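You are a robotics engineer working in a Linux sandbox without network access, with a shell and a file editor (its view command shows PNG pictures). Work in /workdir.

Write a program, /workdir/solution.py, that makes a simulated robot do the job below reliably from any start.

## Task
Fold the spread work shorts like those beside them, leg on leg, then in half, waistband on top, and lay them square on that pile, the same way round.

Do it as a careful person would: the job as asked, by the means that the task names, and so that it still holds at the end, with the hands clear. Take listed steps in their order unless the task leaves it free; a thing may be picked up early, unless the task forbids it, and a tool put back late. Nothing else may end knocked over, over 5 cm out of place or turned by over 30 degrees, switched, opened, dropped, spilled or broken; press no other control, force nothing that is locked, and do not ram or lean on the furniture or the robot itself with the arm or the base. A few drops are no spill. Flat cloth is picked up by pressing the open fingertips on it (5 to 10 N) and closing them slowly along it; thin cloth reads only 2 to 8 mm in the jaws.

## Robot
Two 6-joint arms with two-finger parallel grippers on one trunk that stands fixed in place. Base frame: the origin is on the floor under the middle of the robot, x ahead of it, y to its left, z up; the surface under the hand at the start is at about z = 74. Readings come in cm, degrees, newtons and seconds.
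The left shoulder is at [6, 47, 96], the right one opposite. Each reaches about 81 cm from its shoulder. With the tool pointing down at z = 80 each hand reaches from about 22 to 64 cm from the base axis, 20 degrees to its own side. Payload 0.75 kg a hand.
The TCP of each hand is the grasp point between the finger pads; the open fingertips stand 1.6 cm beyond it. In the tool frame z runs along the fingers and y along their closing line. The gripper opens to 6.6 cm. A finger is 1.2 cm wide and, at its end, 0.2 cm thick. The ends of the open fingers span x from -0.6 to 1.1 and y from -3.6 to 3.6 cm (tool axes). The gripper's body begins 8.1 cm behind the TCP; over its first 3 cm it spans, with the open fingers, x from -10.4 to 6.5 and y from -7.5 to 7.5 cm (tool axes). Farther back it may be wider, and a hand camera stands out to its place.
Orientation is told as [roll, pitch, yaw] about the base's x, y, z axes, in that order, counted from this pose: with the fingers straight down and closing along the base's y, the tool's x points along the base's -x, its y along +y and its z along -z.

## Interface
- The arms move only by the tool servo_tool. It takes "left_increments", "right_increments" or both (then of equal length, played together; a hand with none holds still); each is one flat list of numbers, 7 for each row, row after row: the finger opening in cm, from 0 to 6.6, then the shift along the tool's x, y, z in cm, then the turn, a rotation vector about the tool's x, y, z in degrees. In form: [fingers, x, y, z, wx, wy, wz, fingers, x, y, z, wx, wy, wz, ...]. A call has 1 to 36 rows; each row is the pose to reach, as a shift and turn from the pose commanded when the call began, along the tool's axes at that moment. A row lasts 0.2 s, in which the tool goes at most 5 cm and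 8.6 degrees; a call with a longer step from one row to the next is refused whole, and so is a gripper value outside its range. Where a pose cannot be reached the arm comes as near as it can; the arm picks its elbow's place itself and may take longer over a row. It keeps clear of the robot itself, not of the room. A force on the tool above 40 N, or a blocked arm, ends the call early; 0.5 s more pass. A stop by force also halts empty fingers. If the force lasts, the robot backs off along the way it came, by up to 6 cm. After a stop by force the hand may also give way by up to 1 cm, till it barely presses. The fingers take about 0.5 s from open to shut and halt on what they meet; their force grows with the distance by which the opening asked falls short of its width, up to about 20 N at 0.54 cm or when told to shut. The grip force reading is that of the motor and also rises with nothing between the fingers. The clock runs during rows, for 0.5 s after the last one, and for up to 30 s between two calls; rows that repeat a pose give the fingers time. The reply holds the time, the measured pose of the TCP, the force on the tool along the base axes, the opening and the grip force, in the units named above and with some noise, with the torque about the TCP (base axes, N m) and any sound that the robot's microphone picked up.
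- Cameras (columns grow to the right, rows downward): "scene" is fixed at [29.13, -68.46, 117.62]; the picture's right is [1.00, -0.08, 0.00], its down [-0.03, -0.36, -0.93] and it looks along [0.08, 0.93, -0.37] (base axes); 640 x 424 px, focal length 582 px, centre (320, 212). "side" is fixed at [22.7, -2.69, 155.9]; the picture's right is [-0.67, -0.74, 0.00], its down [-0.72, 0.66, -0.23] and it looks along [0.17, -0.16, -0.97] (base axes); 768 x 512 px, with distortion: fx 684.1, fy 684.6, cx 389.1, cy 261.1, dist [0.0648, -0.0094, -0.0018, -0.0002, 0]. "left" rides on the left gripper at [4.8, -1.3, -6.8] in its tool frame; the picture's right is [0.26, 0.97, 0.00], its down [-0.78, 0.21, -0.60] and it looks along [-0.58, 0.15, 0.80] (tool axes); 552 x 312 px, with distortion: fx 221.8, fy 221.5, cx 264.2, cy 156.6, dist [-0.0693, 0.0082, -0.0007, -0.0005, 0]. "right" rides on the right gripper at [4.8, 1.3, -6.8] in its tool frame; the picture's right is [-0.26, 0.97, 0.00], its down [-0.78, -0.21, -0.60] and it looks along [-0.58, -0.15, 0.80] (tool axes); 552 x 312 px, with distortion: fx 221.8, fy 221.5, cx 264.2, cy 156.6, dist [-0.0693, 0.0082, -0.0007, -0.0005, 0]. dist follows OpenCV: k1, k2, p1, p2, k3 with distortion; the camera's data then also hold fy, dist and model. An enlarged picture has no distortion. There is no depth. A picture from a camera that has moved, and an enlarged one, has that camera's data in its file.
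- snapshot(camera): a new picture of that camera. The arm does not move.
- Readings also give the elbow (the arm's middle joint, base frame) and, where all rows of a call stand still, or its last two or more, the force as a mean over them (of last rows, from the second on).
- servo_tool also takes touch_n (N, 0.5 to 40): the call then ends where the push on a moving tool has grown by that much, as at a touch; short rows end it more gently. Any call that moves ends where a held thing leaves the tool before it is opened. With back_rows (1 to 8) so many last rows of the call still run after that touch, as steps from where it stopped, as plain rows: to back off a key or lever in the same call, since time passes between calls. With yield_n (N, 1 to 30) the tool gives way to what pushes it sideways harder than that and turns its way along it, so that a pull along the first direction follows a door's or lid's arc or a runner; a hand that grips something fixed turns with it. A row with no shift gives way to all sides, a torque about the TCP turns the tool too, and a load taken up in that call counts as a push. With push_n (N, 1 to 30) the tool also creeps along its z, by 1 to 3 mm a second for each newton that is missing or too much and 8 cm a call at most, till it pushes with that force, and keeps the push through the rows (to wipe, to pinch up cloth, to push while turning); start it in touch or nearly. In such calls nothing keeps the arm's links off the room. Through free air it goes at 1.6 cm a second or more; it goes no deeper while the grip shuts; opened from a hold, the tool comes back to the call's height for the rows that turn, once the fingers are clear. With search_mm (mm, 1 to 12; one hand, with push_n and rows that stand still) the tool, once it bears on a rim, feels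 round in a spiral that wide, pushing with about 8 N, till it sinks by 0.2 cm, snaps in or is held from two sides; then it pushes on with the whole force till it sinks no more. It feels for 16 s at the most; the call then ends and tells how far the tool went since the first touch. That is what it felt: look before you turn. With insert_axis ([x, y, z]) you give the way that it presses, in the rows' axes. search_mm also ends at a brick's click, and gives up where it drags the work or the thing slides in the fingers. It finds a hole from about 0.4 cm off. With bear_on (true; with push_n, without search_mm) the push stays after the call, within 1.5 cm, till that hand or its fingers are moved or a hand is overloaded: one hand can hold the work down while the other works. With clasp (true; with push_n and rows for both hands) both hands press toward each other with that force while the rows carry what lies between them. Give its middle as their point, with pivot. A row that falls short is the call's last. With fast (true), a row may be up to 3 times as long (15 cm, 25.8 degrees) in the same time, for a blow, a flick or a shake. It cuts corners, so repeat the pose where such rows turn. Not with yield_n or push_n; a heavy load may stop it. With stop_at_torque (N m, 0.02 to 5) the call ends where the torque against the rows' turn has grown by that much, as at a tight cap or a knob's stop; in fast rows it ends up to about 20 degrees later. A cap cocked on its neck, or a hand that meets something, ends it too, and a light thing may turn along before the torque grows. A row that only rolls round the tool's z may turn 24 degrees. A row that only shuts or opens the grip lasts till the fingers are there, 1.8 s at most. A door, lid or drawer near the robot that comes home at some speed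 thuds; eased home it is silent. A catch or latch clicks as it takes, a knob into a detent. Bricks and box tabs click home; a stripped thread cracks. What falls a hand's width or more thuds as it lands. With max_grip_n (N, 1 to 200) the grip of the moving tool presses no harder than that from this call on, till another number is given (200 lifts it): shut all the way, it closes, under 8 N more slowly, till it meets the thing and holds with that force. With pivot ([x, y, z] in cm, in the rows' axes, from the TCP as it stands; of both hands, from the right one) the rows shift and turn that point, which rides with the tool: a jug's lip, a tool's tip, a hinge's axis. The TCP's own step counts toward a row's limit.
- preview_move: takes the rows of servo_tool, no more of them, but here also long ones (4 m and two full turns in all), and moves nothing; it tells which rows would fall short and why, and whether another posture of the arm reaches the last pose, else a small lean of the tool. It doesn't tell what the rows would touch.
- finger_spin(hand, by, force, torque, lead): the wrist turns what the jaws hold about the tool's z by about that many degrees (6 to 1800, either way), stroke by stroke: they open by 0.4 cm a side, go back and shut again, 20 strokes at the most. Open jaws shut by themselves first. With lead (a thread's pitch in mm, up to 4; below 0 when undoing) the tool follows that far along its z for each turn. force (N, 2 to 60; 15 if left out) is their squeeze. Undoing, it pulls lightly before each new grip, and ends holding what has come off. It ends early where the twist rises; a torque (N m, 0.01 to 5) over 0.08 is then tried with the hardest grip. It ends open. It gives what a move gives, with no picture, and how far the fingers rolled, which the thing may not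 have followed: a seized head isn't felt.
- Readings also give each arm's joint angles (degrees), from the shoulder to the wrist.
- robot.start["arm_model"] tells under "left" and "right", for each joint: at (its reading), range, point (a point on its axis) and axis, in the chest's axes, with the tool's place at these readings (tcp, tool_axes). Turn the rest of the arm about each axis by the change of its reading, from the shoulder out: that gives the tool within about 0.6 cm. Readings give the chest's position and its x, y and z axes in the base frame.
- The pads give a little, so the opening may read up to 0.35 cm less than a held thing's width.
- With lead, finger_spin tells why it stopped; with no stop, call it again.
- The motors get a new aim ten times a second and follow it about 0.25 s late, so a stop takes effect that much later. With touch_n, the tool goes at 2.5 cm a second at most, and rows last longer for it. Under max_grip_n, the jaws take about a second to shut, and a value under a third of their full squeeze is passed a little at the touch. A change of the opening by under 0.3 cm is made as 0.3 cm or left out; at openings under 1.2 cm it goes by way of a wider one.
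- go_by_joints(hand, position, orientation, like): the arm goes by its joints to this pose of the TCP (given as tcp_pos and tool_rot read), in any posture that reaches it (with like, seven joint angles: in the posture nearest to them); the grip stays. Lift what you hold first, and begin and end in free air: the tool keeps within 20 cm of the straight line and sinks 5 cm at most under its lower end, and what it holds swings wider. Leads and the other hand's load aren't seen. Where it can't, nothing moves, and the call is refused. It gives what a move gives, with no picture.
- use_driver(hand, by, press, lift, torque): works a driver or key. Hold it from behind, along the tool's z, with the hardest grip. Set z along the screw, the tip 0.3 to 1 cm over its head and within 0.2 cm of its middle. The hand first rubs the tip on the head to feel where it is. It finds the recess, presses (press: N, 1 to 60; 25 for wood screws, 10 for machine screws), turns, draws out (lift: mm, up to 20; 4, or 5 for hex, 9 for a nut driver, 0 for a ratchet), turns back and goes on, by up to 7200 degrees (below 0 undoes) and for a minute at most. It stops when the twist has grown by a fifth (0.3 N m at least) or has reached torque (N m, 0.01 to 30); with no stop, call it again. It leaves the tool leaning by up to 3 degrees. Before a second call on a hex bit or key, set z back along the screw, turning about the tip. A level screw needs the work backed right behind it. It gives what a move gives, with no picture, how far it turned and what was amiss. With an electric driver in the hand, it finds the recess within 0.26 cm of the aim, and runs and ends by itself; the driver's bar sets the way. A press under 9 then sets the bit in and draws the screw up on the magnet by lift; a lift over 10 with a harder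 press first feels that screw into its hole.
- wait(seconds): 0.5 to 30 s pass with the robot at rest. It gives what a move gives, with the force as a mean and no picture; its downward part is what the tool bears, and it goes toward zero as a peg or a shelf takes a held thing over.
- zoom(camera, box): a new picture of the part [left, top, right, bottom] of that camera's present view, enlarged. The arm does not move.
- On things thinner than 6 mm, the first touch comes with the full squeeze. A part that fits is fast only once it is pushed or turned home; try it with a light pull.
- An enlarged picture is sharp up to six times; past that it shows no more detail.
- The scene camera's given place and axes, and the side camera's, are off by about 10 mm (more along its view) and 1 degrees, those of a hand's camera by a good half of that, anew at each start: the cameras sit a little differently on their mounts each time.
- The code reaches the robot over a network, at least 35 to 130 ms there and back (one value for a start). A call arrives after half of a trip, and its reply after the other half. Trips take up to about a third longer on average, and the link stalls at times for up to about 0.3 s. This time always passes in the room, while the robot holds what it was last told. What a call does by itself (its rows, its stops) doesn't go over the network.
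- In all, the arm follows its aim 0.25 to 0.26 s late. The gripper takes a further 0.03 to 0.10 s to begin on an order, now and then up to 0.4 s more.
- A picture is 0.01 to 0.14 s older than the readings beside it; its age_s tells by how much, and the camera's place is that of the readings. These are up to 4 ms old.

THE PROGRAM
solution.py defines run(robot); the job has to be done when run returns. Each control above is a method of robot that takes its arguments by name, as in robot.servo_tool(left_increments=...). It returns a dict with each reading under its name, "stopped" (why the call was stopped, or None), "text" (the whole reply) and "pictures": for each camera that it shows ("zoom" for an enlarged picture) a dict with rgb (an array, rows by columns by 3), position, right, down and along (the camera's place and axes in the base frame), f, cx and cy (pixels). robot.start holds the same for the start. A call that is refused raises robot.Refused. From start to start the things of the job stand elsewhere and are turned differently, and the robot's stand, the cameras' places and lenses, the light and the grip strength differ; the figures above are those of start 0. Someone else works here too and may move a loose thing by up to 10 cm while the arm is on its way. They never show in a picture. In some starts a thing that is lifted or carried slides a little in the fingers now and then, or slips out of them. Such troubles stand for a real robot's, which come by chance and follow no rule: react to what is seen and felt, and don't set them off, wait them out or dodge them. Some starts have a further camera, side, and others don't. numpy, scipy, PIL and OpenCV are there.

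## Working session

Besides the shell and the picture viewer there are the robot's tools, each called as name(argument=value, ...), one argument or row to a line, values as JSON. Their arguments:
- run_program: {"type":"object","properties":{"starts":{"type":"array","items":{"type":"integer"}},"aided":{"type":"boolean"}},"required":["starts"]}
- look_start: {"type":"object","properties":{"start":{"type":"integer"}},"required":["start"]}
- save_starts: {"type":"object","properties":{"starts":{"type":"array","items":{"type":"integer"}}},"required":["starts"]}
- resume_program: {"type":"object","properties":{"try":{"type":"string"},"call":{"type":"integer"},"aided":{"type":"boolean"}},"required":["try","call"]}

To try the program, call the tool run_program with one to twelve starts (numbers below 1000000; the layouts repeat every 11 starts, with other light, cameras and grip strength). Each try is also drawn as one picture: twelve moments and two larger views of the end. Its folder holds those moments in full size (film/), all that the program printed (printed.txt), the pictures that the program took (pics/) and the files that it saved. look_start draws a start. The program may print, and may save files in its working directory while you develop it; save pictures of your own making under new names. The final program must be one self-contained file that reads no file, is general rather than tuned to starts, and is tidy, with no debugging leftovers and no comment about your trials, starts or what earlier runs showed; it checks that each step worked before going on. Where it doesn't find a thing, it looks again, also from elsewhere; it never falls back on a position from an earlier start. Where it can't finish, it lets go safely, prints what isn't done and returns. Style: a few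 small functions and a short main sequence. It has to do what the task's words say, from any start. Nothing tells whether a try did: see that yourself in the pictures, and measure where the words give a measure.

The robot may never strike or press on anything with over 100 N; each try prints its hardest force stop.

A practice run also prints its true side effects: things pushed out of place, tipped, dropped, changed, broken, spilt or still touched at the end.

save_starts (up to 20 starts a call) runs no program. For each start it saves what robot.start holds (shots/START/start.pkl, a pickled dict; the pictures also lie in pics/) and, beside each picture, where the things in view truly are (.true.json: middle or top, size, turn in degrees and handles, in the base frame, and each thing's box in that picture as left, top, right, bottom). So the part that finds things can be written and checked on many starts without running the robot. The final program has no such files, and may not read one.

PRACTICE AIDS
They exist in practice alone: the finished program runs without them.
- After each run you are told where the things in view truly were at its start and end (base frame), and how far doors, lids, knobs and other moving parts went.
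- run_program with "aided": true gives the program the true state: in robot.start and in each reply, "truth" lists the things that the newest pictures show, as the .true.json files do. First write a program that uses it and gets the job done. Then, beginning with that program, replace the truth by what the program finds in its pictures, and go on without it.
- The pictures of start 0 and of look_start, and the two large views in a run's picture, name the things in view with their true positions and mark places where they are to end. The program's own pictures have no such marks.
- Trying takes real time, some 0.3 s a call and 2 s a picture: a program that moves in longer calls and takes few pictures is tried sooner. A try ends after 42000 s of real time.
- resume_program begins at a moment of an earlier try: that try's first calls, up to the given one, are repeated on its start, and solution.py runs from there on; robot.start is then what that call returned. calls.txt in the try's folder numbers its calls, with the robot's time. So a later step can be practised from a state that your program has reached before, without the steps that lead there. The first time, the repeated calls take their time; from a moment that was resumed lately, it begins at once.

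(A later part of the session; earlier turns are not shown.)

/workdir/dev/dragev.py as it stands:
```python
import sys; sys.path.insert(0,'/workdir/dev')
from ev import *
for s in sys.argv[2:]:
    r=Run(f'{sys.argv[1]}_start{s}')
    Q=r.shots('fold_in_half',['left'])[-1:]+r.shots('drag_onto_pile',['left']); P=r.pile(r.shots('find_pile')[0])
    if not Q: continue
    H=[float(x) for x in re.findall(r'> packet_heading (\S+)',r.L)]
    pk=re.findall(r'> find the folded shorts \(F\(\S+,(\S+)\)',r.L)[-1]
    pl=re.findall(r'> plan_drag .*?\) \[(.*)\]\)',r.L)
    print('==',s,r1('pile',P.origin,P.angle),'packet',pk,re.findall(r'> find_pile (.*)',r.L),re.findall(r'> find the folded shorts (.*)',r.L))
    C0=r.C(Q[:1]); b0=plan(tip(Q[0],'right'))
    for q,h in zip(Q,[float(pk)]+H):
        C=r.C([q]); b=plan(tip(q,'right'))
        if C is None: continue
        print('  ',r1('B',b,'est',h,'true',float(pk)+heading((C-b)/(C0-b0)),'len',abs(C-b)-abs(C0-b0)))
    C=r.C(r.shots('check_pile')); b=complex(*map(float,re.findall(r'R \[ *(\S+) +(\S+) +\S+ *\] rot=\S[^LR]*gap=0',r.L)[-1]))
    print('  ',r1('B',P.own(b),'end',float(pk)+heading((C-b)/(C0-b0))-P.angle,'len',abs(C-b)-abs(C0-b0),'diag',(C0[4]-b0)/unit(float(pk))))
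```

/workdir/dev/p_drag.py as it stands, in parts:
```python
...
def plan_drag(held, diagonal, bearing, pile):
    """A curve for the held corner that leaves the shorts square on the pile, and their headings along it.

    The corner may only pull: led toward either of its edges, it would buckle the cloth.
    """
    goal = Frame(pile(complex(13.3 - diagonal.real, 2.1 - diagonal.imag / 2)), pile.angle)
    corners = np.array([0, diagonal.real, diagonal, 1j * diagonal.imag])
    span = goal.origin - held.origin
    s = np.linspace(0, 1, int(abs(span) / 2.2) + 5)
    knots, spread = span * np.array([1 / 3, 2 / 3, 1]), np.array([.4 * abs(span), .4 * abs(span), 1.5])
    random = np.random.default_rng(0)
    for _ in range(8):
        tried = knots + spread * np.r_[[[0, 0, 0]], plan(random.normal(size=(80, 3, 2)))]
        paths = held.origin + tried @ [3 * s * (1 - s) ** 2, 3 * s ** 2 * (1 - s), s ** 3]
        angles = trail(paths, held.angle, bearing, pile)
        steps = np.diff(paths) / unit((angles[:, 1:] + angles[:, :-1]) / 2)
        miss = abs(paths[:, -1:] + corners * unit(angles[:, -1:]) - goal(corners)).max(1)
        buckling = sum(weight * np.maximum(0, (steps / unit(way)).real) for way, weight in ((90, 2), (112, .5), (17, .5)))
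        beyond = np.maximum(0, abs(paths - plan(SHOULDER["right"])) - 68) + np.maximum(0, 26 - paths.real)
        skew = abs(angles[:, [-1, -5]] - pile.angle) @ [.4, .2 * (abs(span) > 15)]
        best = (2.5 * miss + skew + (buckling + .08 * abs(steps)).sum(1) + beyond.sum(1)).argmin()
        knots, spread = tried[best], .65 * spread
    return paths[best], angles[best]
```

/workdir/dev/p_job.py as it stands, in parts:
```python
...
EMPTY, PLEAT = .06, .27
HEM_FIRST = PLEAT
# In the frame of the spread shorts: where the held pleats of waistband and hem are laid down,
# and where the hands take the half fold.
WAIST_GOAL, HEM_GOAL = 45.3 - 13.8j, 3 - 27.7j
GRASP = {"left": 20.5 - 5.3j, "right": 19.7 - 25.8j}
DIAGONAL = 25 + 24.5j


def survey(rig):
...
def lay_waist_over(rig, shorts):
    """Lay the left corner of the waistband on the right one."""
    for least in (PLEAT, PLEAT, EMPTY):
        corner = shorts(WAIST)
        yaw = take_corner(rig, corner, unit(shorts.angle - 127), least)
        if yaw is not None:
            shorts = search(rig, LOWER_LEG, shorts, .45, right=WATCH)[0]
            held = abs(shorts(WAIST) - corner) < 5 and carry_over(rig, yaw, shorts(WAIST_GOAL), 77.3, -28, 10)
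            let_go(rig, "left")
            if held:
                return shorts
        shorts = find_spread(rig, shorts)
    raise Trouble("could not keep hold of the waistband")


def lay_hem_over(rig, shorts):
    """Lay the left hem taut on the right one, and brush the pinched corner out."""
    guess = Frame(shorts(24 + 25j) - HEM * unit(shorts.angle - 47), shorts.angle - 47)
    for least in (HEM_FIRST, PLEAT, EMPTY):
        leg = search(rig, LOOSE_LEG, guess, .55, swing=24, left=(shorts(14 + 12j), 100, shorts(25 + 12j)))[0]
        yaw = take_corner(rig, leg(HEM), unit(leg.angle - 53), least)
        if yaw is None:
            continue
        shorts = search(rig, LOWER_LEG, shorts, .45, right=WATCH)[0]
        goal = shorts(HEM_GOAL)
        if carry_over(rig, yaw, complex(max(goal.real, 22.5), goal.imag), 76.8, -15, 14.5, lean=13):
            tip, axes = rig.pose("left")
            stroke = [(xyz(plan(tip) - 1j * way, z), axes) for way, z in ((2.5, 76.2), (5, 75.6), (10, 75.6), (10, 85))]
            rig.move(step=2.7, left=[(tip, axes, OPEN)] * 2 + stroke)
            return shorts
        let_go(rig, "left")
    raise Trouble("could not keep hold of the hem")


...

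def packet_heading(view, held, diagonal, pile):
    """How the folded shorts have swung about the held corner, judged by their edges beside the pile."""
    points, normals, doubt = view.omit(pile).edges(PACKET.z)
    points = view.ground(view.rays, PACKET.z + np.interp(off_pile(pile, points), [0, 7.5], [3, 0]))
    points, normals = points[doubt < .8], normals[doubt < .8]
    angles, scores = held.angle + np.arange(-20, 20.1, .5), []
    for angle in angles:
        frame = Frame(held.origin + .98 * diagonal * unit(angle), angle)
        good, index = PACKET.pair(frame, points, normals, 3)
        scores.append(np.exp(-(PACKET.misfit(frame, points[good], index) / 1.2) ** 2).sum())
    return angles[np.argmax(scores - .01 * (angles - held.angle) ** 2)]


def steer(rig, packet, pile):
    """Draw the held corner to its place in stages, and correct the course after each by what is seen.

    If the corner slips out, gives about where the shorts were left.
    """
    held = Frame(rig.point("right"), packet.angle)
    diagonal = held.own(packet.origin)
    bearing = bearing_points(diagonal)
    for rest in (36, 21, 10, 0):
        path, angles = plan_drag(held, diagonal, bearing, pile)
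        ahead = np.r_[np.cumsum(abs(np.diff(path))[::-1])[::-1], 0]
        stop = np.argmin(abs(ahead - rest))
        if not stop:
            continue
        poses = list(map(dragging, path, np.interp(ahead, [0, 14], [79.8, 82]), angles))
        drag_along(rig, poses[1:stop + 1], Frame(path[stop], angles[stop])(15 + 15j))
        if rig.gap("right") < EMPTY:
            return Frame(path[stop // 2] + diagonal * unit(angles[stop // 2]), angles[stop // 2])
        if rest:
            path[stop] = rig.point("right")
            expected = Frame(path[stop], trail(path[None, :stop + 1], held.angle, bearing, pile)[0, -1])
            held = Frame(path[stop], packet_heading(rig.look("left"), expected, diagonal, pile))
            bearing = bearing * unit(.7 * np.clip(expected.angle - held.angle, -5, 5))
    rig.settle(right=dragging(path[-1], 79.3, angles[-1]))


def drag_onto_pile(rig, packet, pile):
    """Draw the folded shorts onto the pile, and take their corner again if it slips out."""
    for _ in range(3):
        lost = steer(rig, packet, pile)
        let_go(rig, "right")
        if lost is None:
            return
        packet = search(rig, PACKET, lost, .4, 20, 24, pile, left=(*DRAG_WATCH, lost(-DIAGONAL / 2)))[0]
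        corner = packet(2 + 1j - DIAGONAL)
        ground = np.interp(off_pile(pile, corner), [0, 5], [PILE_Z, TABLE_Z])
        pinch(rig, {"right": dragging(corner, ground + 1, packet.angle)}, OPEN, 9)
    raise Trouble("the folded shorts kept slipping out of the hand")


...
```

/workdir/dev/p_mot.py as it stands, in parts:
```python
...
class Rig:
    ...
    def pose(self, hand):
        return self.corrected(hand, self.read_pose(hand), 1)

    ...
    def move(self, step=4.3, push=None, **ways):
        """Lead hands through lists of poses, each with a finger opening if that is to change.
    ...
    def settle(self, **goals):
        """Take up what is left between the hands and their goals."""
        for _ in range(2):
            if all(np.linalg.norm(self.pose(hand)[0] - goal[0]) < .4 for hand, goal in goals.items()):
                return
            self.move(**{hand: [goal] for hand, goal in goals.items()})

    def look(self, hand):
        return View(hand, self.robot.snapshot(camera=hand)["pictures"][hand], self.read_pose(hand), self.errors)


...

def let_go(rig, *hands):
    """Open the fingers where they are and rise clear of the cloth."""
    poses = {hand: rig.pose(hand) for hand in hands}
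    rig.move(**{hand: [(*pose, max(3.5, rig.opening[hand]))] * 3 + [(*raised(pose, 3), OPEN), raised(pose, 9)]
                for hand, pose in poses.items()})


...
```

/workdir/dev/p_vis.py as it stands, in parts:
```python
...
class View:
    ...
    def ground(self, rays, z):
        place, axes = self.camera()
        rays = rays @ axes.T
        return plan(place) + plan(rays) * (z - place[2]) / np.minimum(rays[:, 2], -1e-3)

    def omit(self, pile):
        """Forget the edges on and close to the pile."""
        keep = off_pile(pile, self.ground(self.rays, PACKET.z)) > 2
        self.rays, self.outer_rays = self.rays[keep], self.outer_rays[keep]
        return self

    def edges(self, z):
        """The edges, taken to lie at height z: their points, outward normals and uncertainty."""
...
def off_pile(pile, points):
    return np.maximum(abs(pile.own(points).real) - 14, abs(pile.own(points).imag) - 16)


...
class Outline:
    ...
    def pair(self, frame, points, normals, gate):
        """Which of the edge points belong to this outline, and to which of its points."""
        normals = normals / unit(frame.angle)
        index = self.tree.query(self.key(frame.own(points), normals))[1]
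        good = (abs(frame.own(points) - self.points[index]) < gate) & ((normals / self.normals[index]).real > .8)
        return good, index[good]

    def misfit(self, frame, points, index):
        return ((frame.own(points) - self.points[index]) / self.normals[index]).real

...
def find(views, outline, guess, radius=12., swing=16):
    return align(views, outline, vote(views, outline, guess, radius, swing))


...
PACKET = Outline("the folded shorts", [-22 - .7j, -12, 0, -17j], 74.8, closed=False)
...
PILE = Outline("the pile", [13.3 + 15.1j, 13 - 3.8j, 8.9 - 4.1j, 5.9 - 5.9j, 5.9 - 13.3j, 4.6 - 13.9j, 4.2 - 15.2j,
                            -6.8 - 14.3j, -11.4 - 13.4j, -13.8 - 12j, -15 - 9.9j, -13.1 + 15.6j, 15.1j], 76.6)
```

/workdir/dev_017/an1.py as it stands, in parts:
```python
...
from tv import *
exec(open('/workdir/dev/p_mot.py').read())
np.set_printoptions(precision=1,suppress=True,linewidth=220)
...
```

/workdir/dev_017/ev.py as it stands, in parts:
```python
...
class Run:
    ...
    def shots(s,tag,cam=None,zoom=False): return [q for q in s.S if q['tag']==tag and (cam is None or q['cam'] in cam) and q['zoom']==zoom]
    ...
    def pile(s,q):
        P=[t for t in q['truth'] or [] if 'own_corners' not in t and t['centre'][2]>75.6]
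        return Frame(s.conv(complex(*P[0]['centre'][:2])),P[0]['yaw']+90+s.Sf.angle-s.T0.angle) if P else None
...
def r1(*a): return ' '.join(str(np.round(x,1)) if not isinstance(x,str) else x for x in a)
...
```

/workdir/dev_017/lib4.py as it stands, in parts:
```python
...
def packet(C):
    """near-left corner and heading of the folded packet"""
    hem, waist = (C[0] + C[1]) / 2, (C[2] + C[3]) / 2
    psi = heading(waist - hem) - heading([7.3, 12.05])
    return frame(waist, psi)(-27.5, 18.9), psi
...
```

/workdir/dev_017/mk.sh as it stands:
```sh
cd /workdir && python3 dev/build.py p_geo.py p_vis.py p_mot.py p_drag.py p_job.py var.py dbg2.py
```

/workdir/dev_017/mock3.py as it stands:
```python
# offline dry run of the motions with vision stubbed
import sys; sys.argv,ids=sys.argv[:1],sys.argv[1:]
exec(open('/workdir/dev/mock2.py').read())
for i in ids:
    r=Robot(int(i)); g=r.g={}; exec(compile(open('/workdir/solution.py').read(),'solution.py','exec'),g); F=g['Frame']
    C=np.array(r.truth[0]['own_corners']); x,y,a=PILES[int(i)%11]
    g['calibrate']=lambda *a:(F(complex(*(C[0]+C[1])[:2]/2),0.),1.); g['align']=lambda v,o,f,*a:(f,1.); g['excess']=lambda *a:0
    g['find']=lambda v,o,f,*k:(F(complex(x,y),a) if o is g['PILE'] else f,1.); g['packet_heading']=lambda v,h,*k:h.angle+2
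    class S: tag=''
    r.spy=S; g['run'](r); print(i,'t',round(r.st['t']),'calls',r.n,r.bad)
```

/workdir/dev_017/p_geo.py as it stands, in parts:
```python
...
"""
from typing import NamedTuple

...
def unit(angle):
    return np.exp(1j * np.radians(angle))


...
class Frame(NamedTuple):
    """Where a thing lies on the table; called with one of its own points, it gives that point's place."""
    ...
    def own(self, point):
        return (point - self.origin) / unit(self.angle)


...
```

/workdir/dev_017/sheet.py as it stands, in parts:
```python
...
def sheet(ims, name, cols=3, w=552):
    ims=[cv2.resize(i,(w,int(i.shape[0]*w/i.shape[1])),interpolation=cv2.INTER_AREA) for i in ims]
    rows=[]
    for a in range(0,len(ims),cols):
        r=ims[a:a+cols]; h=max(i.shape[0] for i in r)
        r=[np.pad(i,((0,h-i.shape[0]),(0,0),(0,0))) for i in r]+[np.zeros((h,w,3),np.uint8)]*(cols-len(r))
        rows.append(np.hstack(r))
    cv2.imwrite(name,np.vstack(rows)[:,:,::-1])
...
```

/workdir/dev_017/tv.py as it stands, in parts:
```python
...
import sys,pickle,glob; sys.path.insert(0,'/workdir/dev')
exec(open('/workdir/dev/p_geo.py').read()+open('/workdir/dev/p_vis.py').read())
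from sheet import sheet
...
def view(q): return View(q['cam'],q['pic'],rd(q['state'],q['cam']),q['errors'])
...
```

```bash
cd /workdir/dev && cp -r /workdir/dev /workdir/dev_019 2>/dev/null; python3 - <<'E'
import re
s=open('p_job.py').read()
s=s.replace('HEM_FIRST = PLEAT\n','').replace('(HEM_FIRST, PLEAT, EMPTY)','(PLEAT, PLEAT, EMPTY)')
s=s.replace('{"left": 20.5 - 5.3j, "right": 19.7 - 25.8j}','{"left": 20.3 - 5.3j, "right": 20.5 - 25.8j}')
a=s.index('def packet_heading'); b=s.index('def steer')
s=s[:a]+'''def packet_swing(view, held, diagonal, pile):
    """The folded shorts' heading about the held corner, and the factor by which they reach farther from it.

    Both are judged by their edges beside the pile.
    """
    points, normals, doubt = view.omit(pile).edges(PACKET.z)
    points = view.ground(view.rays, PACKET.z + np.interp(off_pile(pile, points), [0, 7.5], [3, 0]))
    points, normals = points[doubt < .8], normals[doubt < .8]

    def score(trial):
        angle, stretch = trial
        frame = Frame(held.origin + stretch * diagonal * unit(angle), angle)
        good, index = PACKET.pair(frame, points, normals, 3)
        fit = np.exp(-PACKET.misfit(frame, points[good], index) ** 2).sum()
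        return fit - ((angle - held.angle) / 10) ** 2 - ((stretch - .98) / .03) ** 2

    return max(product(held.angle + np.arange(-20, 20.1, .5), np.arange(.93, 1.12, .01)), key=score)


'''+s[b:]
s=s.replace('''    diagonal = held.own(packet.origin)
    bearing''','''    diagonal = first_diagonal = held.own(packet.origin)
    bearing''')
s=s.replace('''            held = Frame(path[stop], packet_heading(rig.look("left"), expected, diagonal, pile))
            bearing = bearing * unit(.7 * np.clip(expected.angle - held.angle, -5, 5))
''','''            angle, stretch = packet_swing(rig.look("left"), expected, first_diagonal, pile)
            held, diagonal = Frame(path[stop], angle), first_diagonal * max(1, stretch + .015)
            bearing = bearing * unit(.7 * np.clip(expected.angle - angle, -5, 5))
''')
open('p_job.py','w').write(s)
s=open('p_geo.py').read()
s=s.replace('from typing import','from itertools import product\nfrom typing import')
open('p_geo.py','w').write(s)
s=open('p_mot.py').read()
a=s.index('    for _ in range(2):\n        if max(map(rig.gap, spots))'); b=s.index('def let_go')
s=s[:a]+'''    for _ in range(2):
        gap = max(map(rig.gap, spots))
        if gap > 1.2 or any(rig.opening[hand] for hand in spots):
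            rest = {hand: [(*rig.pose(hand), rig.gap(hand) * s) for s in (1, 1, .5, 0, 0)] for hand in spots}
            rig.move(push=push if gap > 2.5 else None, **rest)


'''+s[b:]
open('p_mot.py','w').write(s)
E
cat tv.py | head -40; grep -h "push" ../runs/019_start*/log.txt | grep -v "n=14" | cut -c1-250 | head -30
```

```text
# tv.py cols x0,x1,y0,y1 scale z cam tags run ... : calibrated top views from hand cameras
import sys,pickle,glob; sys.path.insert(0,'/workdir/dev')
exec(open('/workdir/dev/p_geo.py').read()+open('/workdir/dev/p_vis.py').read())
from sheet import sheet
def _pixels(self, points, z):
    place, axes = self.camera()
    seen = (np.c_[points.real, points.imag, np.broadcast_to(z, points.shape)] - place) @ axes
    seen[:, 2] = np.maximum(seen[:, 2], .5 * abs(plan(seen)))
    return plan(cv2.projectPoints(seen, np.zeros(3), np.zeros(3), self.lens, self.dist)[0][:, 0])
View.pixels=_pixels
def rd(st,h):
    R=Rotation.from_euler('xyz',st[h+'_tool_rot'],degrees=True).as_matrix()@DOWN
    return st[h+'_tcp_pos']+1.6*R[:,2],R
def load(n): return pickle.load(open(glob.glob(f'/workdir/runs/{n}/shots.pkl')[0],'rb'))
def view(q): return View(q['cam'],q['pic'],rd(q['state'],q['cam']),q['errors'])
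def topview(v,F,box,s,z):
    x0,x1,y0,y1=box; X,Y=np.meshgrid(np.arange(x1,x0,-1/s),np.arange(y1,y0,-1/s),indexing='ij')
    p=v.pixels(F(X+1j*Y).ravel(),z).reshape(X.shape)
    return cv2.remap(v.picture['rgb'],np.float32(p.real),np.float32(p.imag),cv2.INTER_LINEAR),lambda p:(int((y1-F.own(p).imag)*s),int((x1-F.own(p).real)*s))
def shorts(q):
    T=[t for t in q['truth'] or [] if 'own_corners' in t]
    return T[0] if T else None
if __name__=='__main__':
    cols=int(sys.argv[1]); box=eval(sys.argv[2]); s=float(sys.argv[3]); z=float(sys.argv[4]); ims=[]
    for r in sys.argv[7:]:
        for q in load(r):
            if q['cam'] in sys.argv[5] and q['tag'] in sys.argv[6].split(',') and not q['zoom']:
                im,f=topview(view(q),Frame(0,0),box,s,z); T=shorts(q)
                for c in (T['own_corners']+[T['neck']] if T else []): cv2.circle(im,f(complex(*c[:2])),2,(255,0,0),-1)
                cv2.putText(im,f"{r[4:]} {q['tag']}",(4,14),0,.5,(255,0,0),1); ims.append(im)
    sheet(ims,'/workdir/view/s.png',cols,ims[0].shape[1])
  #21 t=21.1 (3.2) n=13 L [49.2 44.9 74. ] rot=[  2  -2 -64] F=[ 7 -5  9] gap=6.59 push 
  #21 t=22.7 (3.9) n=16 L [51.2 44.6 74.2] rot=[ -2  -1 -62] F=[ 2 -5  9] gap=6.59 push 
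  #21 t=21.3 (3.2) n=13 L [45.3 45.3 74.3] rot=[  3  -1 -63] F=[ 7 -5 10] gap=6.6 push 
  #58 t=95.2 (12.4) n=7 L [45.1 21.5 74.7] rot=[  3 -26 -94] F=[-6  4 12] gap=0.84 n=7 R [44.6  4.2 74.7] rot=[ -4 -30  89] F=[-6 -9 13] gap=0.72 push 
  #21 t=24.5 (4.8) n=20 L [48.9 45.5 74.2] rot=[  1   2 -61] F=[ 6 -5  9] gap=6.6 push 
  #21 t=22.9 (4.6) n=20 L [48.2 45.3 74.3] rot=[  2  -1 -59] F=[ 6 -5  9] gap=6.6 push 
  #21 t=21.3 (3.3) n=13 L [44.6 45.1 74.1] rot=[ -2   1 -61] F=[ 8 -5  8] gap=6.59 push 
  #21 t=21.0 (3.0) n=12 L [49.4 44.9 74.1] rot=[  2  -1 -64] F=[ 8 -5 10] gap=6.61 push 
```

```bash
cd /workdir/dev && sed -i 's/        if gap > 1.2 or any(rig.opening\[hand\] for hand in spots):/        if gap > 1.2:/' p_mot.py && cat > pileleft.py <<'E'
import sys; sys.path.insert(0,'/workdir/dev')
from ev import *
import os
ims=[]
for d in sorted(glob.glob('/workdir/runs/019_start*')):
    n=os.path.basename(d); r=Run(n); Q=r.shots('fold_in_half',['left'])[-1:]+r.shots('drag_onto_pile',['left'])[:1]
    m=re.findall(r'> find_pile F\(\((\S+)\),(\S+)\)',r.L); Pe=Frame(complex(m[0][0]),float(m[0][1]))
    out=n
    for q in Q:
        f,sh=find([view(q)],PILE,Pe,12,16); out+=' | '+r1(Pe.own(f.origin),f.angle-Pe.angle,sh*100)
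    print(out, Pe)
    ims+= [q['pic']['rgb'] for q in Q]
sheet(ims[:12],'/workdir/view/s.png',4,480)
E
python3 pileleft.py
```

```text
019_start200 | (11.2+3.9j) 4.9 1.8 | (4.5+15j) 3.7 21.8 Frame(origin=(49.2-42.5j), angle=-14.8)
019_start201 | (1.4+0.5j) 0.1 20.0 | (0.4+1.9j) -20.2 16.3 Frame(origin=(42-58.4j), angle=12.6)
019_start202 | (0.2+3.6j) 0.8 25.4 | (-0.3+14.2j) -19.8 14.5 Frame(origin=(52.4-42.7j), angle=1.5)
019_start203 | 0j 0.0 0.0 | (7.1+11.1j) 7.9 20.0 Frame(origin=(53.3-49j), angle=-15.6)
019_start204 | (0.8-0.4j) 3.3 27.2 | (0.6+1.4j) 0.3 12.7 Frame(origin=(42.5-51.8j), angle=5.1)
019_start205 | (-0.9+1.9j) 11.2 10.9 | (3.8+11.2j) 7.5 18.1 Frame(origin=(50.5-45.3j), angle=-18.5)
019_start206 | (1.5+4.7j) 1.3 20.0 | (3.6+2.2j) -10.3 25.4 Frame(origin=(43.4-64.6j), angle=0.2)
019_start207 | (0.5+3.8j) 3.7 14.5 | (-0.2+12.1j) -20.9 9.1 Frame(origin=(43.3-47.6j), angle=-7.6)
019_start208 | (-5.7-0.9j) -7.7 1.8 | (-1.4+12.4j) -21.1 7.3 Frame(origin=(41.2-44.1j), angle=-8.8)
019_start209 | (0.4+4.3j) 0.8 21.8 | (1.8+1.4j) -7.3 27.2 Frame(origin=(53.8-59.6j), angle=-4.0)
019_start210 | (0.4+3.5j) 0.5 34.5 | (11.7+10.4j) 28.4 9.1 Frame(origin=(55.6-40.4j), angle=14.1)
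019_start211 | (2.5+3.3j) -13.8 18.1 | (-1.1+0.4j) 0.6 18.1 Frame(origin=(49-42.3j), angle=-14.9)
```

View /workdir/view/s.png

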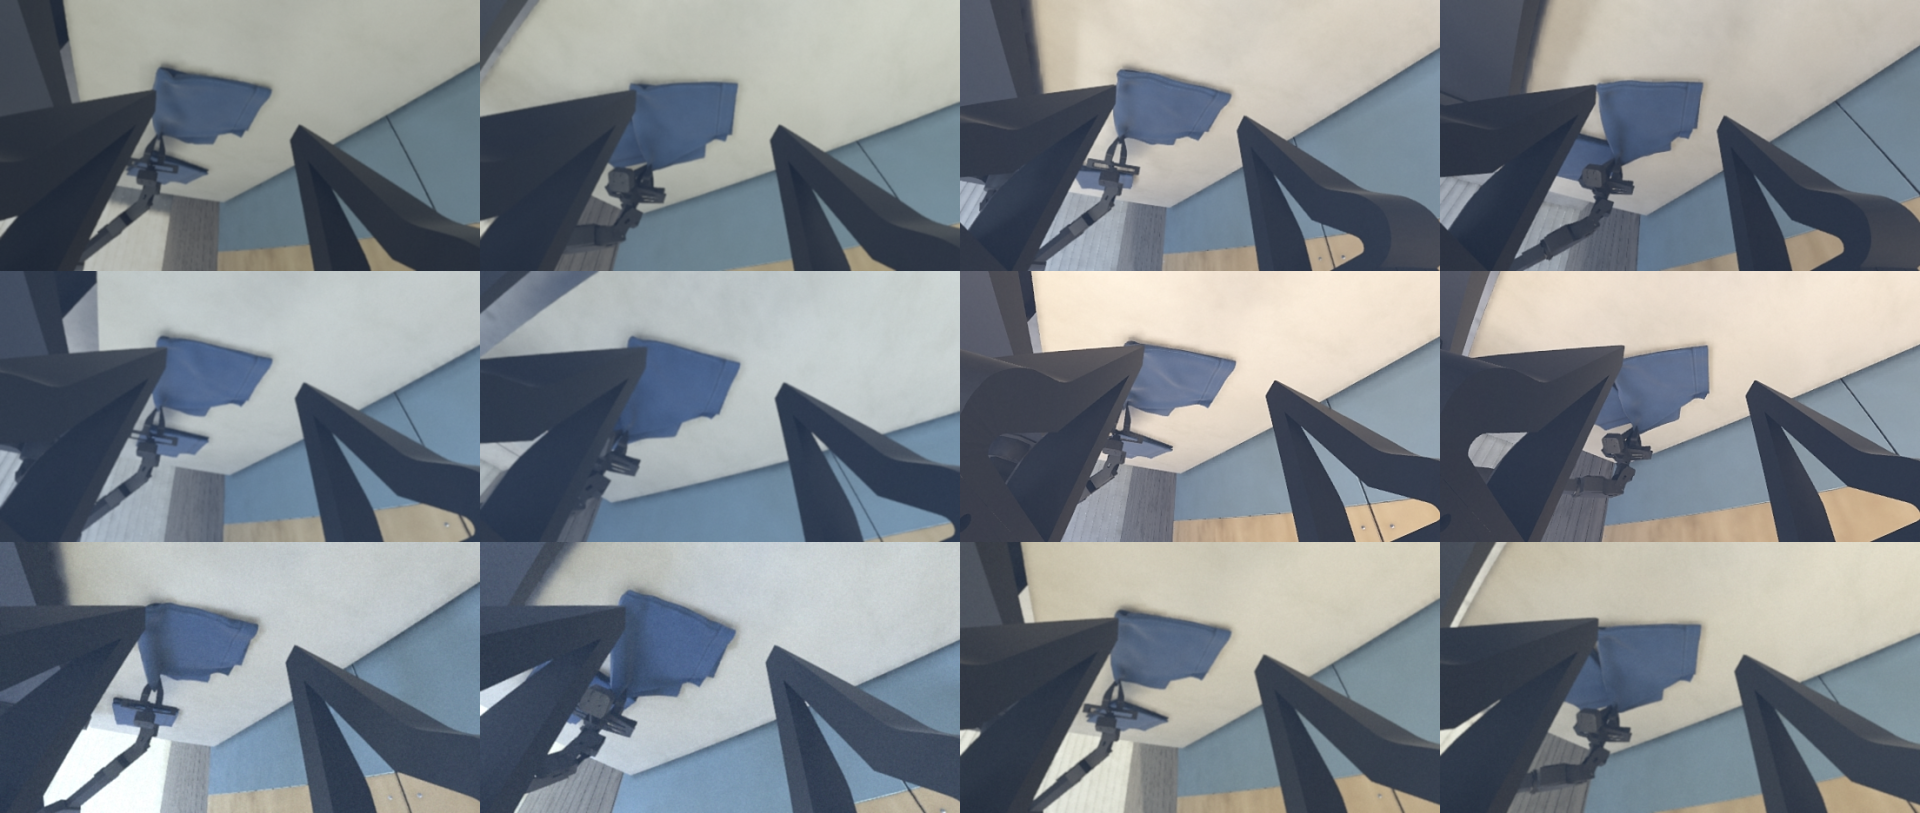

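```bash
cd /workdir/dev && python3 - <<'E'
s=open('p_job.py').read()
s=s.replace("corner = packet(2 + 1j - DIAGONAL)","corner = packet(REGRIP - DIAGONAL)").replace("DIAGONAL = 25 + 24.5j\n","DIAGONAL = 25 + 24.5j\nREGRIP = 1j\n")
open('p_job.py','w').write(s)
E
sed -i 's/packet_heading/packet_swing/' dbg2.py
sed -i "s/g\['packet_heading'\]=lambda v,h,\*k:h.angle+2/g['packet_swing']=lambda v,h,*k:(h.angle+2,.99)/" mock3.py
sed -i 's/> packet_heading (\\S+)/> packet_(?:heading |swing \\()(\\S+)/' dragev.py; grep -n packet_ dragev.py
cat > var.py <<'E'
VARIANTS = {212: dict(DROP=1, REGRIP=1j), 213: dict(DROP=1, REGRIP=-1+1j), 214: dict(DROP=2, REGRIP=1j), 215: dict(DROP=1, REGRIP=.5-.5j)}
E
cat build.py
```

```text
7:    H=[float(x) for x in re.findall(r'> packet_(?:heading |swing \()(\S+)',r.L)]
import sys, pickle, glob, os
ids={}
for d in glob.glob('/workdir/shots/*'):
    s=pickle.load(open(d+'/start.pkl','rb')); ids[int(os.path.basename(d))]=[round(float(v),1) for v in s['pictures']['side']['position']]
src=''.join(open('/workdir/dev/'+f).read()+'\n' for f in sys.argv[1:])
src+=f'''
IDS={ids}
def start_id(robot):
    p=robot.snapshot(camera='side')['pictures']['side']['position']
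    return min(IDS,key=lambda k: np.linalg.norm(np.array(IDS[k])-p))
'''
open('/workdir/solution.py','w').write(src); compile(src,'s','exec')
```

save_starts(
  starts=[220,221,222,223],
)

```text
shots/220: start.pkl, pics/000_scene.true.json, pics/000_right.true.json, pics/000_left.true.json, pics/000_side.true.json
shots/221: start.pkl, pics/000_scene.true.json, pics/000_right.true.json, pics/000_left.true.json, pics/000_side.true.json
shots/222: start.pkl, pics/000_scene.true.json, pics/000_right.true.json, pics/000_left.true.json, pics/000_side.true.json
shots/223: start.pkl, pics/000_scene.true.json, pics/000_right.true.json, pics/000_left.true.json, pics/000_side.true.json
```

```bash
cd /workdir/dev && sed -i 's/2.1 - diagonal.imag \/ 2)), pile.angle)/2.1 - diagonal.imag \/ 2)), pile.angle + 1)/; s/skew = abs(angles\[:, \[-1, -5\]\] - pile.angle)/skew = abs(angles[:, [-1, -5]] - goal.angle)/' p_drag.py && grep -n "goal" p_drag.py && sh mk.sh && python3 mock3.py 212 213 214 215 216 217 218 219 220 221 222 223 && cat > swingtest.py <<'E'
import sys; sys.path.insert(0,'/workdir/dev')
exec(open('/workdir/dev/drag8.py').read().split('def est')[0])
import time
s=open('/workdir/dev/p_job.py').read(); exec(s[s.index('def packet_swing'):s.index('def steer')])
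t=time.time(); R=np.array([packet_swing(x[1],Frame(x[2],round(x[5])+2),x[3],x[4]) for x in X]); print((time.time()-t)/len(X))
T=np.array([x[5:] for x in X]); E=(R[:,0]-T[:,0]).reshape(-1,3); print(E.mean(0),np.round(E.std(0),2).tolist(),abs(E).max(0)); print((R[:,1].reshape(-1,3)*100).T)
E
python3 swingtest.py
```

```text
37:    goal = Frame(pile(complex(13.3 - diagonal.real, 2.1 - diagonal.imag / 2)), pile.angle + 1)
39:    span = goal.origin - held.origin
48:        miss = abs(paths[:, -1:] + corners * unit(angles[:, -1:]) - goal(corners)).max(1)
51:        skew = abs(angles[:, [-1, -5]] - goal.angle) @ [.4, .2 * (abs(span) > 15)]
212 t 100 calls 45 []
213 t 96 calls 45 []
214 t 97 calls 45 []
215 t 96 calls 45 []
216 t 95 calls 43 []
217 t 97 calls 43 []
218 t 94 calls 43 []
219 t 94 calls 43 []
220 t 98 calls 43 []
221 t 94 calls 43 []
222 t 94 calls 43 []
223 t 97 calls 43 []
0.13699089583530222
[1.3 0.7 0.5] [1.44, 0.84, 0.96] [7.5 3.2 3.2]
[[ 95.  96.  94.  93.  94.  93.  94.  99.  97.  95. 103.  96.  93.  93.  97.  97.  95.  99.  97.  96.  95.  94.  94.  98.  95.  94.  96.  94.  95.  94.  94.]
 [ 98.  97.  98.  98.  98.  96.  96.  98.  99.  98.  99. 100.  96.  98. 100.  97.  98. 100.  98.  97.  99.  96.  97. 101.  97.  98.  98.  97.  96.  98.  97.]
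 [100.  99.  99.  99.  99.  98.  97.  99. 100. 100.  98.  98.  98.  98. 100.  98.  98. 101.  99.  98. 100.  97.  98. 101.  98.  98.  99.  98.  97.  99.  97.]]
```

run_program(
  starts=[212,213,214,215,216,217,218,219,220,221,222,223],
  aided=true,
)

```text
start 212: the program ran to its end; ended at 138 s after 88 calls; force stops 0; side effects: none; picture: runs/021_start212/film.png
truly, at the start (base frame, cm): blue work shorts middle [42.6, 2.1, 74.3], its own corners (two of the hem, then the upper outer ends) [[19.0, 33.9, 74.6], [18.6, -29.5, 74.6], [66.6, -17.9, 74.7], [66.8, 21.4, 75.1]], the middle of its top edge [66.8, 1.9, 74.2], 100% lying open
truly, at the end (base frame, cm): blue work shorts middle [38.6, -58.9, 78.2], its own corners (two of the hem, then the upper outer ends) [[49.6, -72.0, 77.3], [50.1, -71.5, 78.7], [55.3, -59.5, 77.4], [53.5, -62.2, 79.6]], the middle of its top edge [50.8, -43.9, 79.4], 31% lying open; folded blue shorts middle [41.8, -58.3, 76.4], turned -78.0 degrees; folded blue shorts middle [40.1, -58.1, 74.8], turned -80.0 degrees

start 213: the program ran to its end; ended at 130 s after 88 calls; force stops 0; side effects: none; picture: runs/021_start213/film.png
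truly, at the start (base frame, cm): blue work shorts middle [51.3, 12.0, 74.3], its own corners (two of the hem, then the upper outer ends) [[27.5, 43.7, 74.7], [27.5, -19.7, 74.6], [75.4, -7.9, 74.7], [75.4, 31.4, 75.1]], the middle of its top edge [75.5, 12.0, 74.2], 100% lying open
truly, at the end (base frame, cm): blue work shorts middle [48.9, -43.1, 78.1], its own corners (two of the hem, then the upper outer ends) [[56.4, -56.7, 77.3], [58.7, -58.6, 78.1], [65.3, -47.2, 77.4], [62.0, -47.9, 79.8]], the middle of its top edge [63.5, -30.1, 79.5], 31% lying open; folded blue shorts middle [52.0, -43.3, 76.4], turned -89.0 degrees; folded blue shorts middle [50.0, -43.6, 74.8], turned -92.0 degrees

start 214: the program ran to its end; ended at 127 s after 88 calls; force stops 0; side effects: none; picture: runs/021_start214/film.png
truly, at the start (base frame, cm): blue work shorts middle [46.3, 7.0, 74.3], its own corners (two of the hem, then the upper outer ends) [[22.5, 38.7, 74.7], [22.5, -24.7, 74.6], [70.4, -12.9, 74.7], [70.4, 26.4, 75.1]], the middle of its top edge [70.5, 7.0, 74.2], 100% lying open
truly, at the end (base frame, cm): blue work shorts middle [51.2, -46.8, 78.1], its own corners (two of the hem, then the upper outer ends) [[53.3, -64.0, 77.4], [54.7, -65.0, 77.7], [65.1, -55.5, 77.4], [62.6, -56.2, 80.2]], the middle of its top edge [69.1, -38.8, 79.2], 31% lying open; folded blue shorts middle [54.0, -48.7, 76.4], turned -105.0 degrees; folded blue shorts middle [53.0, -47.3, 74.8], turned -108.0 degrees

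start 215: the program ran to its end; ended at 134 s after 91 calls; force stops 0; side effects: none; picture: runs/021_start215/film.png
truly, at the start (base frame, cm): blue work shorts middle [43.1, 7.4, 74.3], its own corners (two of the hem, then the upper outer ends) [[19.8, 39.4, 74.7], [18.9, -24.0, 74.6], [67.0, -12.8, 74.7], [67.5, 26.5, 75.1]], the middle of its top edge [67.3, 7.0, 74.2], 100% lying open
truly, at the end (base frame, cm): blue work shorts middle [37.9, -52.2, 78.2], its own corners (two of the hem, then the upper outer ends) [[47.0, -65.2, 77.4], [46.7, -66.2, 79.2], [53.8, -56.8, 77.4], [51.7, -58.7, 79.4]], the middle of its top edge [52.4, -39.9, 79.5], 29% lying open; folded blue shorts middle [41.3, -52.9, 76.4], turned -86.0 degrees; folded blue shorts middle [39.4, -52.9, 74.8], turned -88.0 degrees

start 216: the program ran to its end; ended at 114 s after 79 calls; force stops 0; side effects: none; picture: runs/021_start216/film.png
truly, at the start (base frame, cm): blue work shorts middle [46.3, 7.0, 74.3], its own corners (two of the hem, then the upper outer ends) [[22.5, 38.7, 74.7], [22.5, -24.7, 74.6], [70.4, -12.9, 74.7], [70.4, 26.4, 75.1]], the middle of its top edge [70.5, 7.0, 74.2], 100% lying open
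truly, at the end (base frame, cm): blue work shorts middle [48.1, -43.1, 78.1], its own corners (two of the hem, then the upper outer ends) [[52.6, -58.8, 77.3], [54.2, -57.8, 77.3], [62.0, -52.1, 77.4], [59.1, -52.5, 80.0]], the middle of its top edge [65.7, -35.8, 79.5], 30% lying open; folded blue shorts middle [49.7, -45.9, 76.4], turned -109.0 degrees; folded blue shorts middle [49.0, -44.3, 74.8], turned -112.0 degrees

start 217: the program ran to its end; ended at 121 s after 80 calls; force stops 0; side effects: none; picture: runs/021_start217/film.png
truly, at the start (base frame, cm): blue work shorts middle [46.3, -8.0, 74.3], its own corners (two of the hem, then the upper outer ends) [[22.5, 23.7, 74.7], [22.5, -39.7, 74.6], [70.5, -27.8, 74.7], [70.4, 11.5, 75.1]], the middle of its top edge [70.5, -8.0, 74.2], 100% lying open; folded blue shorts middle [43.8, -64.1, 76.4], turned -89.0 degrees; folded blue shorts middle [41.8, -64.4, 74.8], turned -92.0 degrees
truly, at the end (base frame, cm): blue work shorts middle [41.9, -63.1, 78.2], its own corners (two of the hem, then the upper outer ends) [[50.6, -76.5, 77.3], [53.2, -76.7, 77.7], [57.8, -67.1, 77.3], [54.8, -67.8, 80.4]], the middle of its top edge [56.1, -50.5, 79.3], 30% lying open; folded blue shorts middle [43.8, -64.1, 76.4], turned -89.0 degrees; folded blue shorts middle [41.8, -64.4, 74.8], turned -92.0 degrees

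start 218: the program ran to its end; ended at 114 s after 80 calls; force stops 0; side effects: none; picture: runs/021_start218/film.png
truly, at the start (base frame, cm): blue work shorts middle [46.3, 7.0, 74.3], its own corners (two of the hem, then the upper outer ends) [[22.5, 38.7, 74.7], [22.5, -24.7, 74.6], [70.5, -12.8, 74.7], [70.4, 26.5, 75.1]], the middle of its top edge [70.5, 7.0, 74.2], 100% lying open
truly, at the end (base frame, cm): blue work shorts middle [41.3, -45.5, 78.2], its own corners (two of the hem, then the upper outer ends) [[45.5, -61.2, 77.3], [47.7, -62.5, 77.2], [55.8, -53.5, 77.4], [54.5, -52.8, 80.1]], the middle of its top edge [58.2, -34.7, 78.7], 30% lying open; folded blue shorts middle [43.6, -47.4, 76.4], turned -97.0 degrees; folded blue shorts middle [41.8, -46.6, 74.8], turned -100.0 degrees

start 219: the program ran to its end; ended at 109 s after 79 calls; force stops 0; side effects: none; picture: runs/021_start219/film.png
truly, at the start (base frame, cm): blue work shorts middle [46.3, 7.0, 74.3], its own corners (two of the hem, then the upper outer ends) [[22.5, 38.7, 74.7], [22.5, -24.7, 74.6], [70.4, -12.9, 74.7], [70.4, 26.4, 75.1]], the middle of its top edge [70.5, 7.0, 74.2], 100% lying open
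truly, at the end (base frame, cm): blue work shorts middle [38.8, -42.6, 78.2], its own corners (two of the hem, then the upper outer ends) [[43.3, -58.5, 77.3], [45.5, -58.9, 77.4], [54.6, -48.1, 77.4], [51.3, -50.5, 79.7]], the middle of its top edge [55.0, -32.5, 79.3], 31% lying open; folded blue shorts middle [40.9, -44.2, 76.4], turned -99.0 degrees; folded blue shorts middle [39.3, -43.2, 74.8], turned -101.0 degrees

start 220: the program ran to its end; ended at 119 s after 80 calls; force stops 0; side effects: none; picture: runs/021_start220/film.png
truly, at the start (base frame, cm): blue work shorts middle [46.3, -8.0, 74.3], its own corners (two of the hem, then the upper outer ends) [[22.5, 23.7, 74.7], [22.5, -39.7, 74.6], [70.4, -27.9, 74.7], [70.4, 11.4, 75.1]], the middle of its top edge [70.5, -8.0, 74.2], 100% lying open
truly, at the end (base frame, cm): blue work shorts middle [52.1, -58.5, 78.2], its own corners (two of the hem, then the upper outer ends) [[59.8, -73.1, 77.3], [62.2, -73.0, 77.6], [67.4, -63.6, 77.3], [65.1, -65.0, 79.8]], the middle of its top edge [67.3, -47.2, 79.2], 30% lying open; folded blue shorts middle [53.7, -60.1, 76.4], turned -95.0 degrees; folded blue shorts middle [51.7, -59.5, 74.8], turned -97.0 degrees

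start 221: the program ran to its end; ended at 113 s after 80 calls; force stops 0; side effects: none; picture: runs/021_start221/film.png
truly, at the start (base frame, cm): blue work shorts middle [51.3, 12.0, 74.3], its own corners (two of the hem, then the upper outer ends) [[27.5, 43.7, 74.7], [27.5, -19.7, 74.6], [75.4, -7.9, 74.7], [75.4, 31.4, 75.1]], the middle of its top edge [75.5, 12.0, 74.2], 100% lying open
truly, at the end (base frame, cm): blue work shorts middle [53.4, -38.9, 78.1], its own corners (two of the hem, then the upper outer ends) [[65.3, -49.7, 77.3], [66.8, -49.1, 78.4], [70.3, -39.6, 77.3], [68.2, -41.0, 80.6]], the middle of its top edge [64.1, -23.0, 79.7], 30% lying open; folded blue shorts middle [55.5, -39.9, 76.4], turned -75.0 degrees; folded blue shorts middle [53.5, -39.5, 74.8], turned -77.0 degrees

start 222: the program ran to its end; ended at 117 s after 80 calls; force stops 0; side effects: none; picture: runs/021_start222/film.png
truly, at the start (base frame, cm): blue work shorts middle [46.3, 12.0, 74.3], its own corners (two of the hem, then the upper outer ends) [[22.5, 43.7, 74.7], [22.5, -19.7, 74.6], [70.4, -7.9, 74.7], [70.4, 31.4, 75.1]], the middle of its top edge [70.5, 12.0, 74.2], 100% lying open; folded blue shorts middle [49.2, -42.6, 76.4], turned -105.0 degrees; folded blue shorts middle [48.1, -41.2, 74.8], turned -107.0 degrees
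truly, at the end (base frame, cm): blue work shorts middle [47.2, -40.6, 78.2], its own corners (two of the hem, then the upper outer ends) [[49.7, -56.9, 77.3], [52.1, -57.4, 77.6], [62.2, -48.2, 77.4], [59.2, -49.2, 80.0]], the middle of its top edge [64.5, -31.7, 79.3], 31% lying open; folded blue shorts middle [49.2, -42.6, 76.4], turned -105.0 degrees; folded blue shorts middle [48.1, -41.2, 74.8], turned -107.0 degrees

start 223: the program ran to its end; ended at 127 s after 76 calls; force stops 0; side effects: none; picture: runs/021_start223/film.png
truly, at the start (base frame, cm): blue work shorts middle [42.6, 2.1, 74.3], its own corners (two of the hem, then the upper outer ends) [[19.0, 33.9, 74.6], [18.7, -29.5, 74.6], [66.6, -17.9, 74.7], [66.8, 21.4, 75.1]], the middle of its top edge [66.8, 2.0, 74.2], 100% lying open; folded blue shorts middle [41.8, -58.3, 76.4], turned -78.0 degrees; folded blue shorts middle [40.1, -58.1, 74.8], turned -80.0 degrees
truly, at the end (base frame, cm): blue work shorts middle [49.0, 6.1, 75.2], its own corners (two of the hem, then the upper outer ends) [[46.6, -10.9, 74.2], [49.6, -10.0, 74.3], [70.0, 8.6, 74.3], [68.7, 6.1, 76.9]], the middle of its top edge [62.0, 23.6, 76.1], 34% lying open
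The job is not done: the shorts are not folded in half
```

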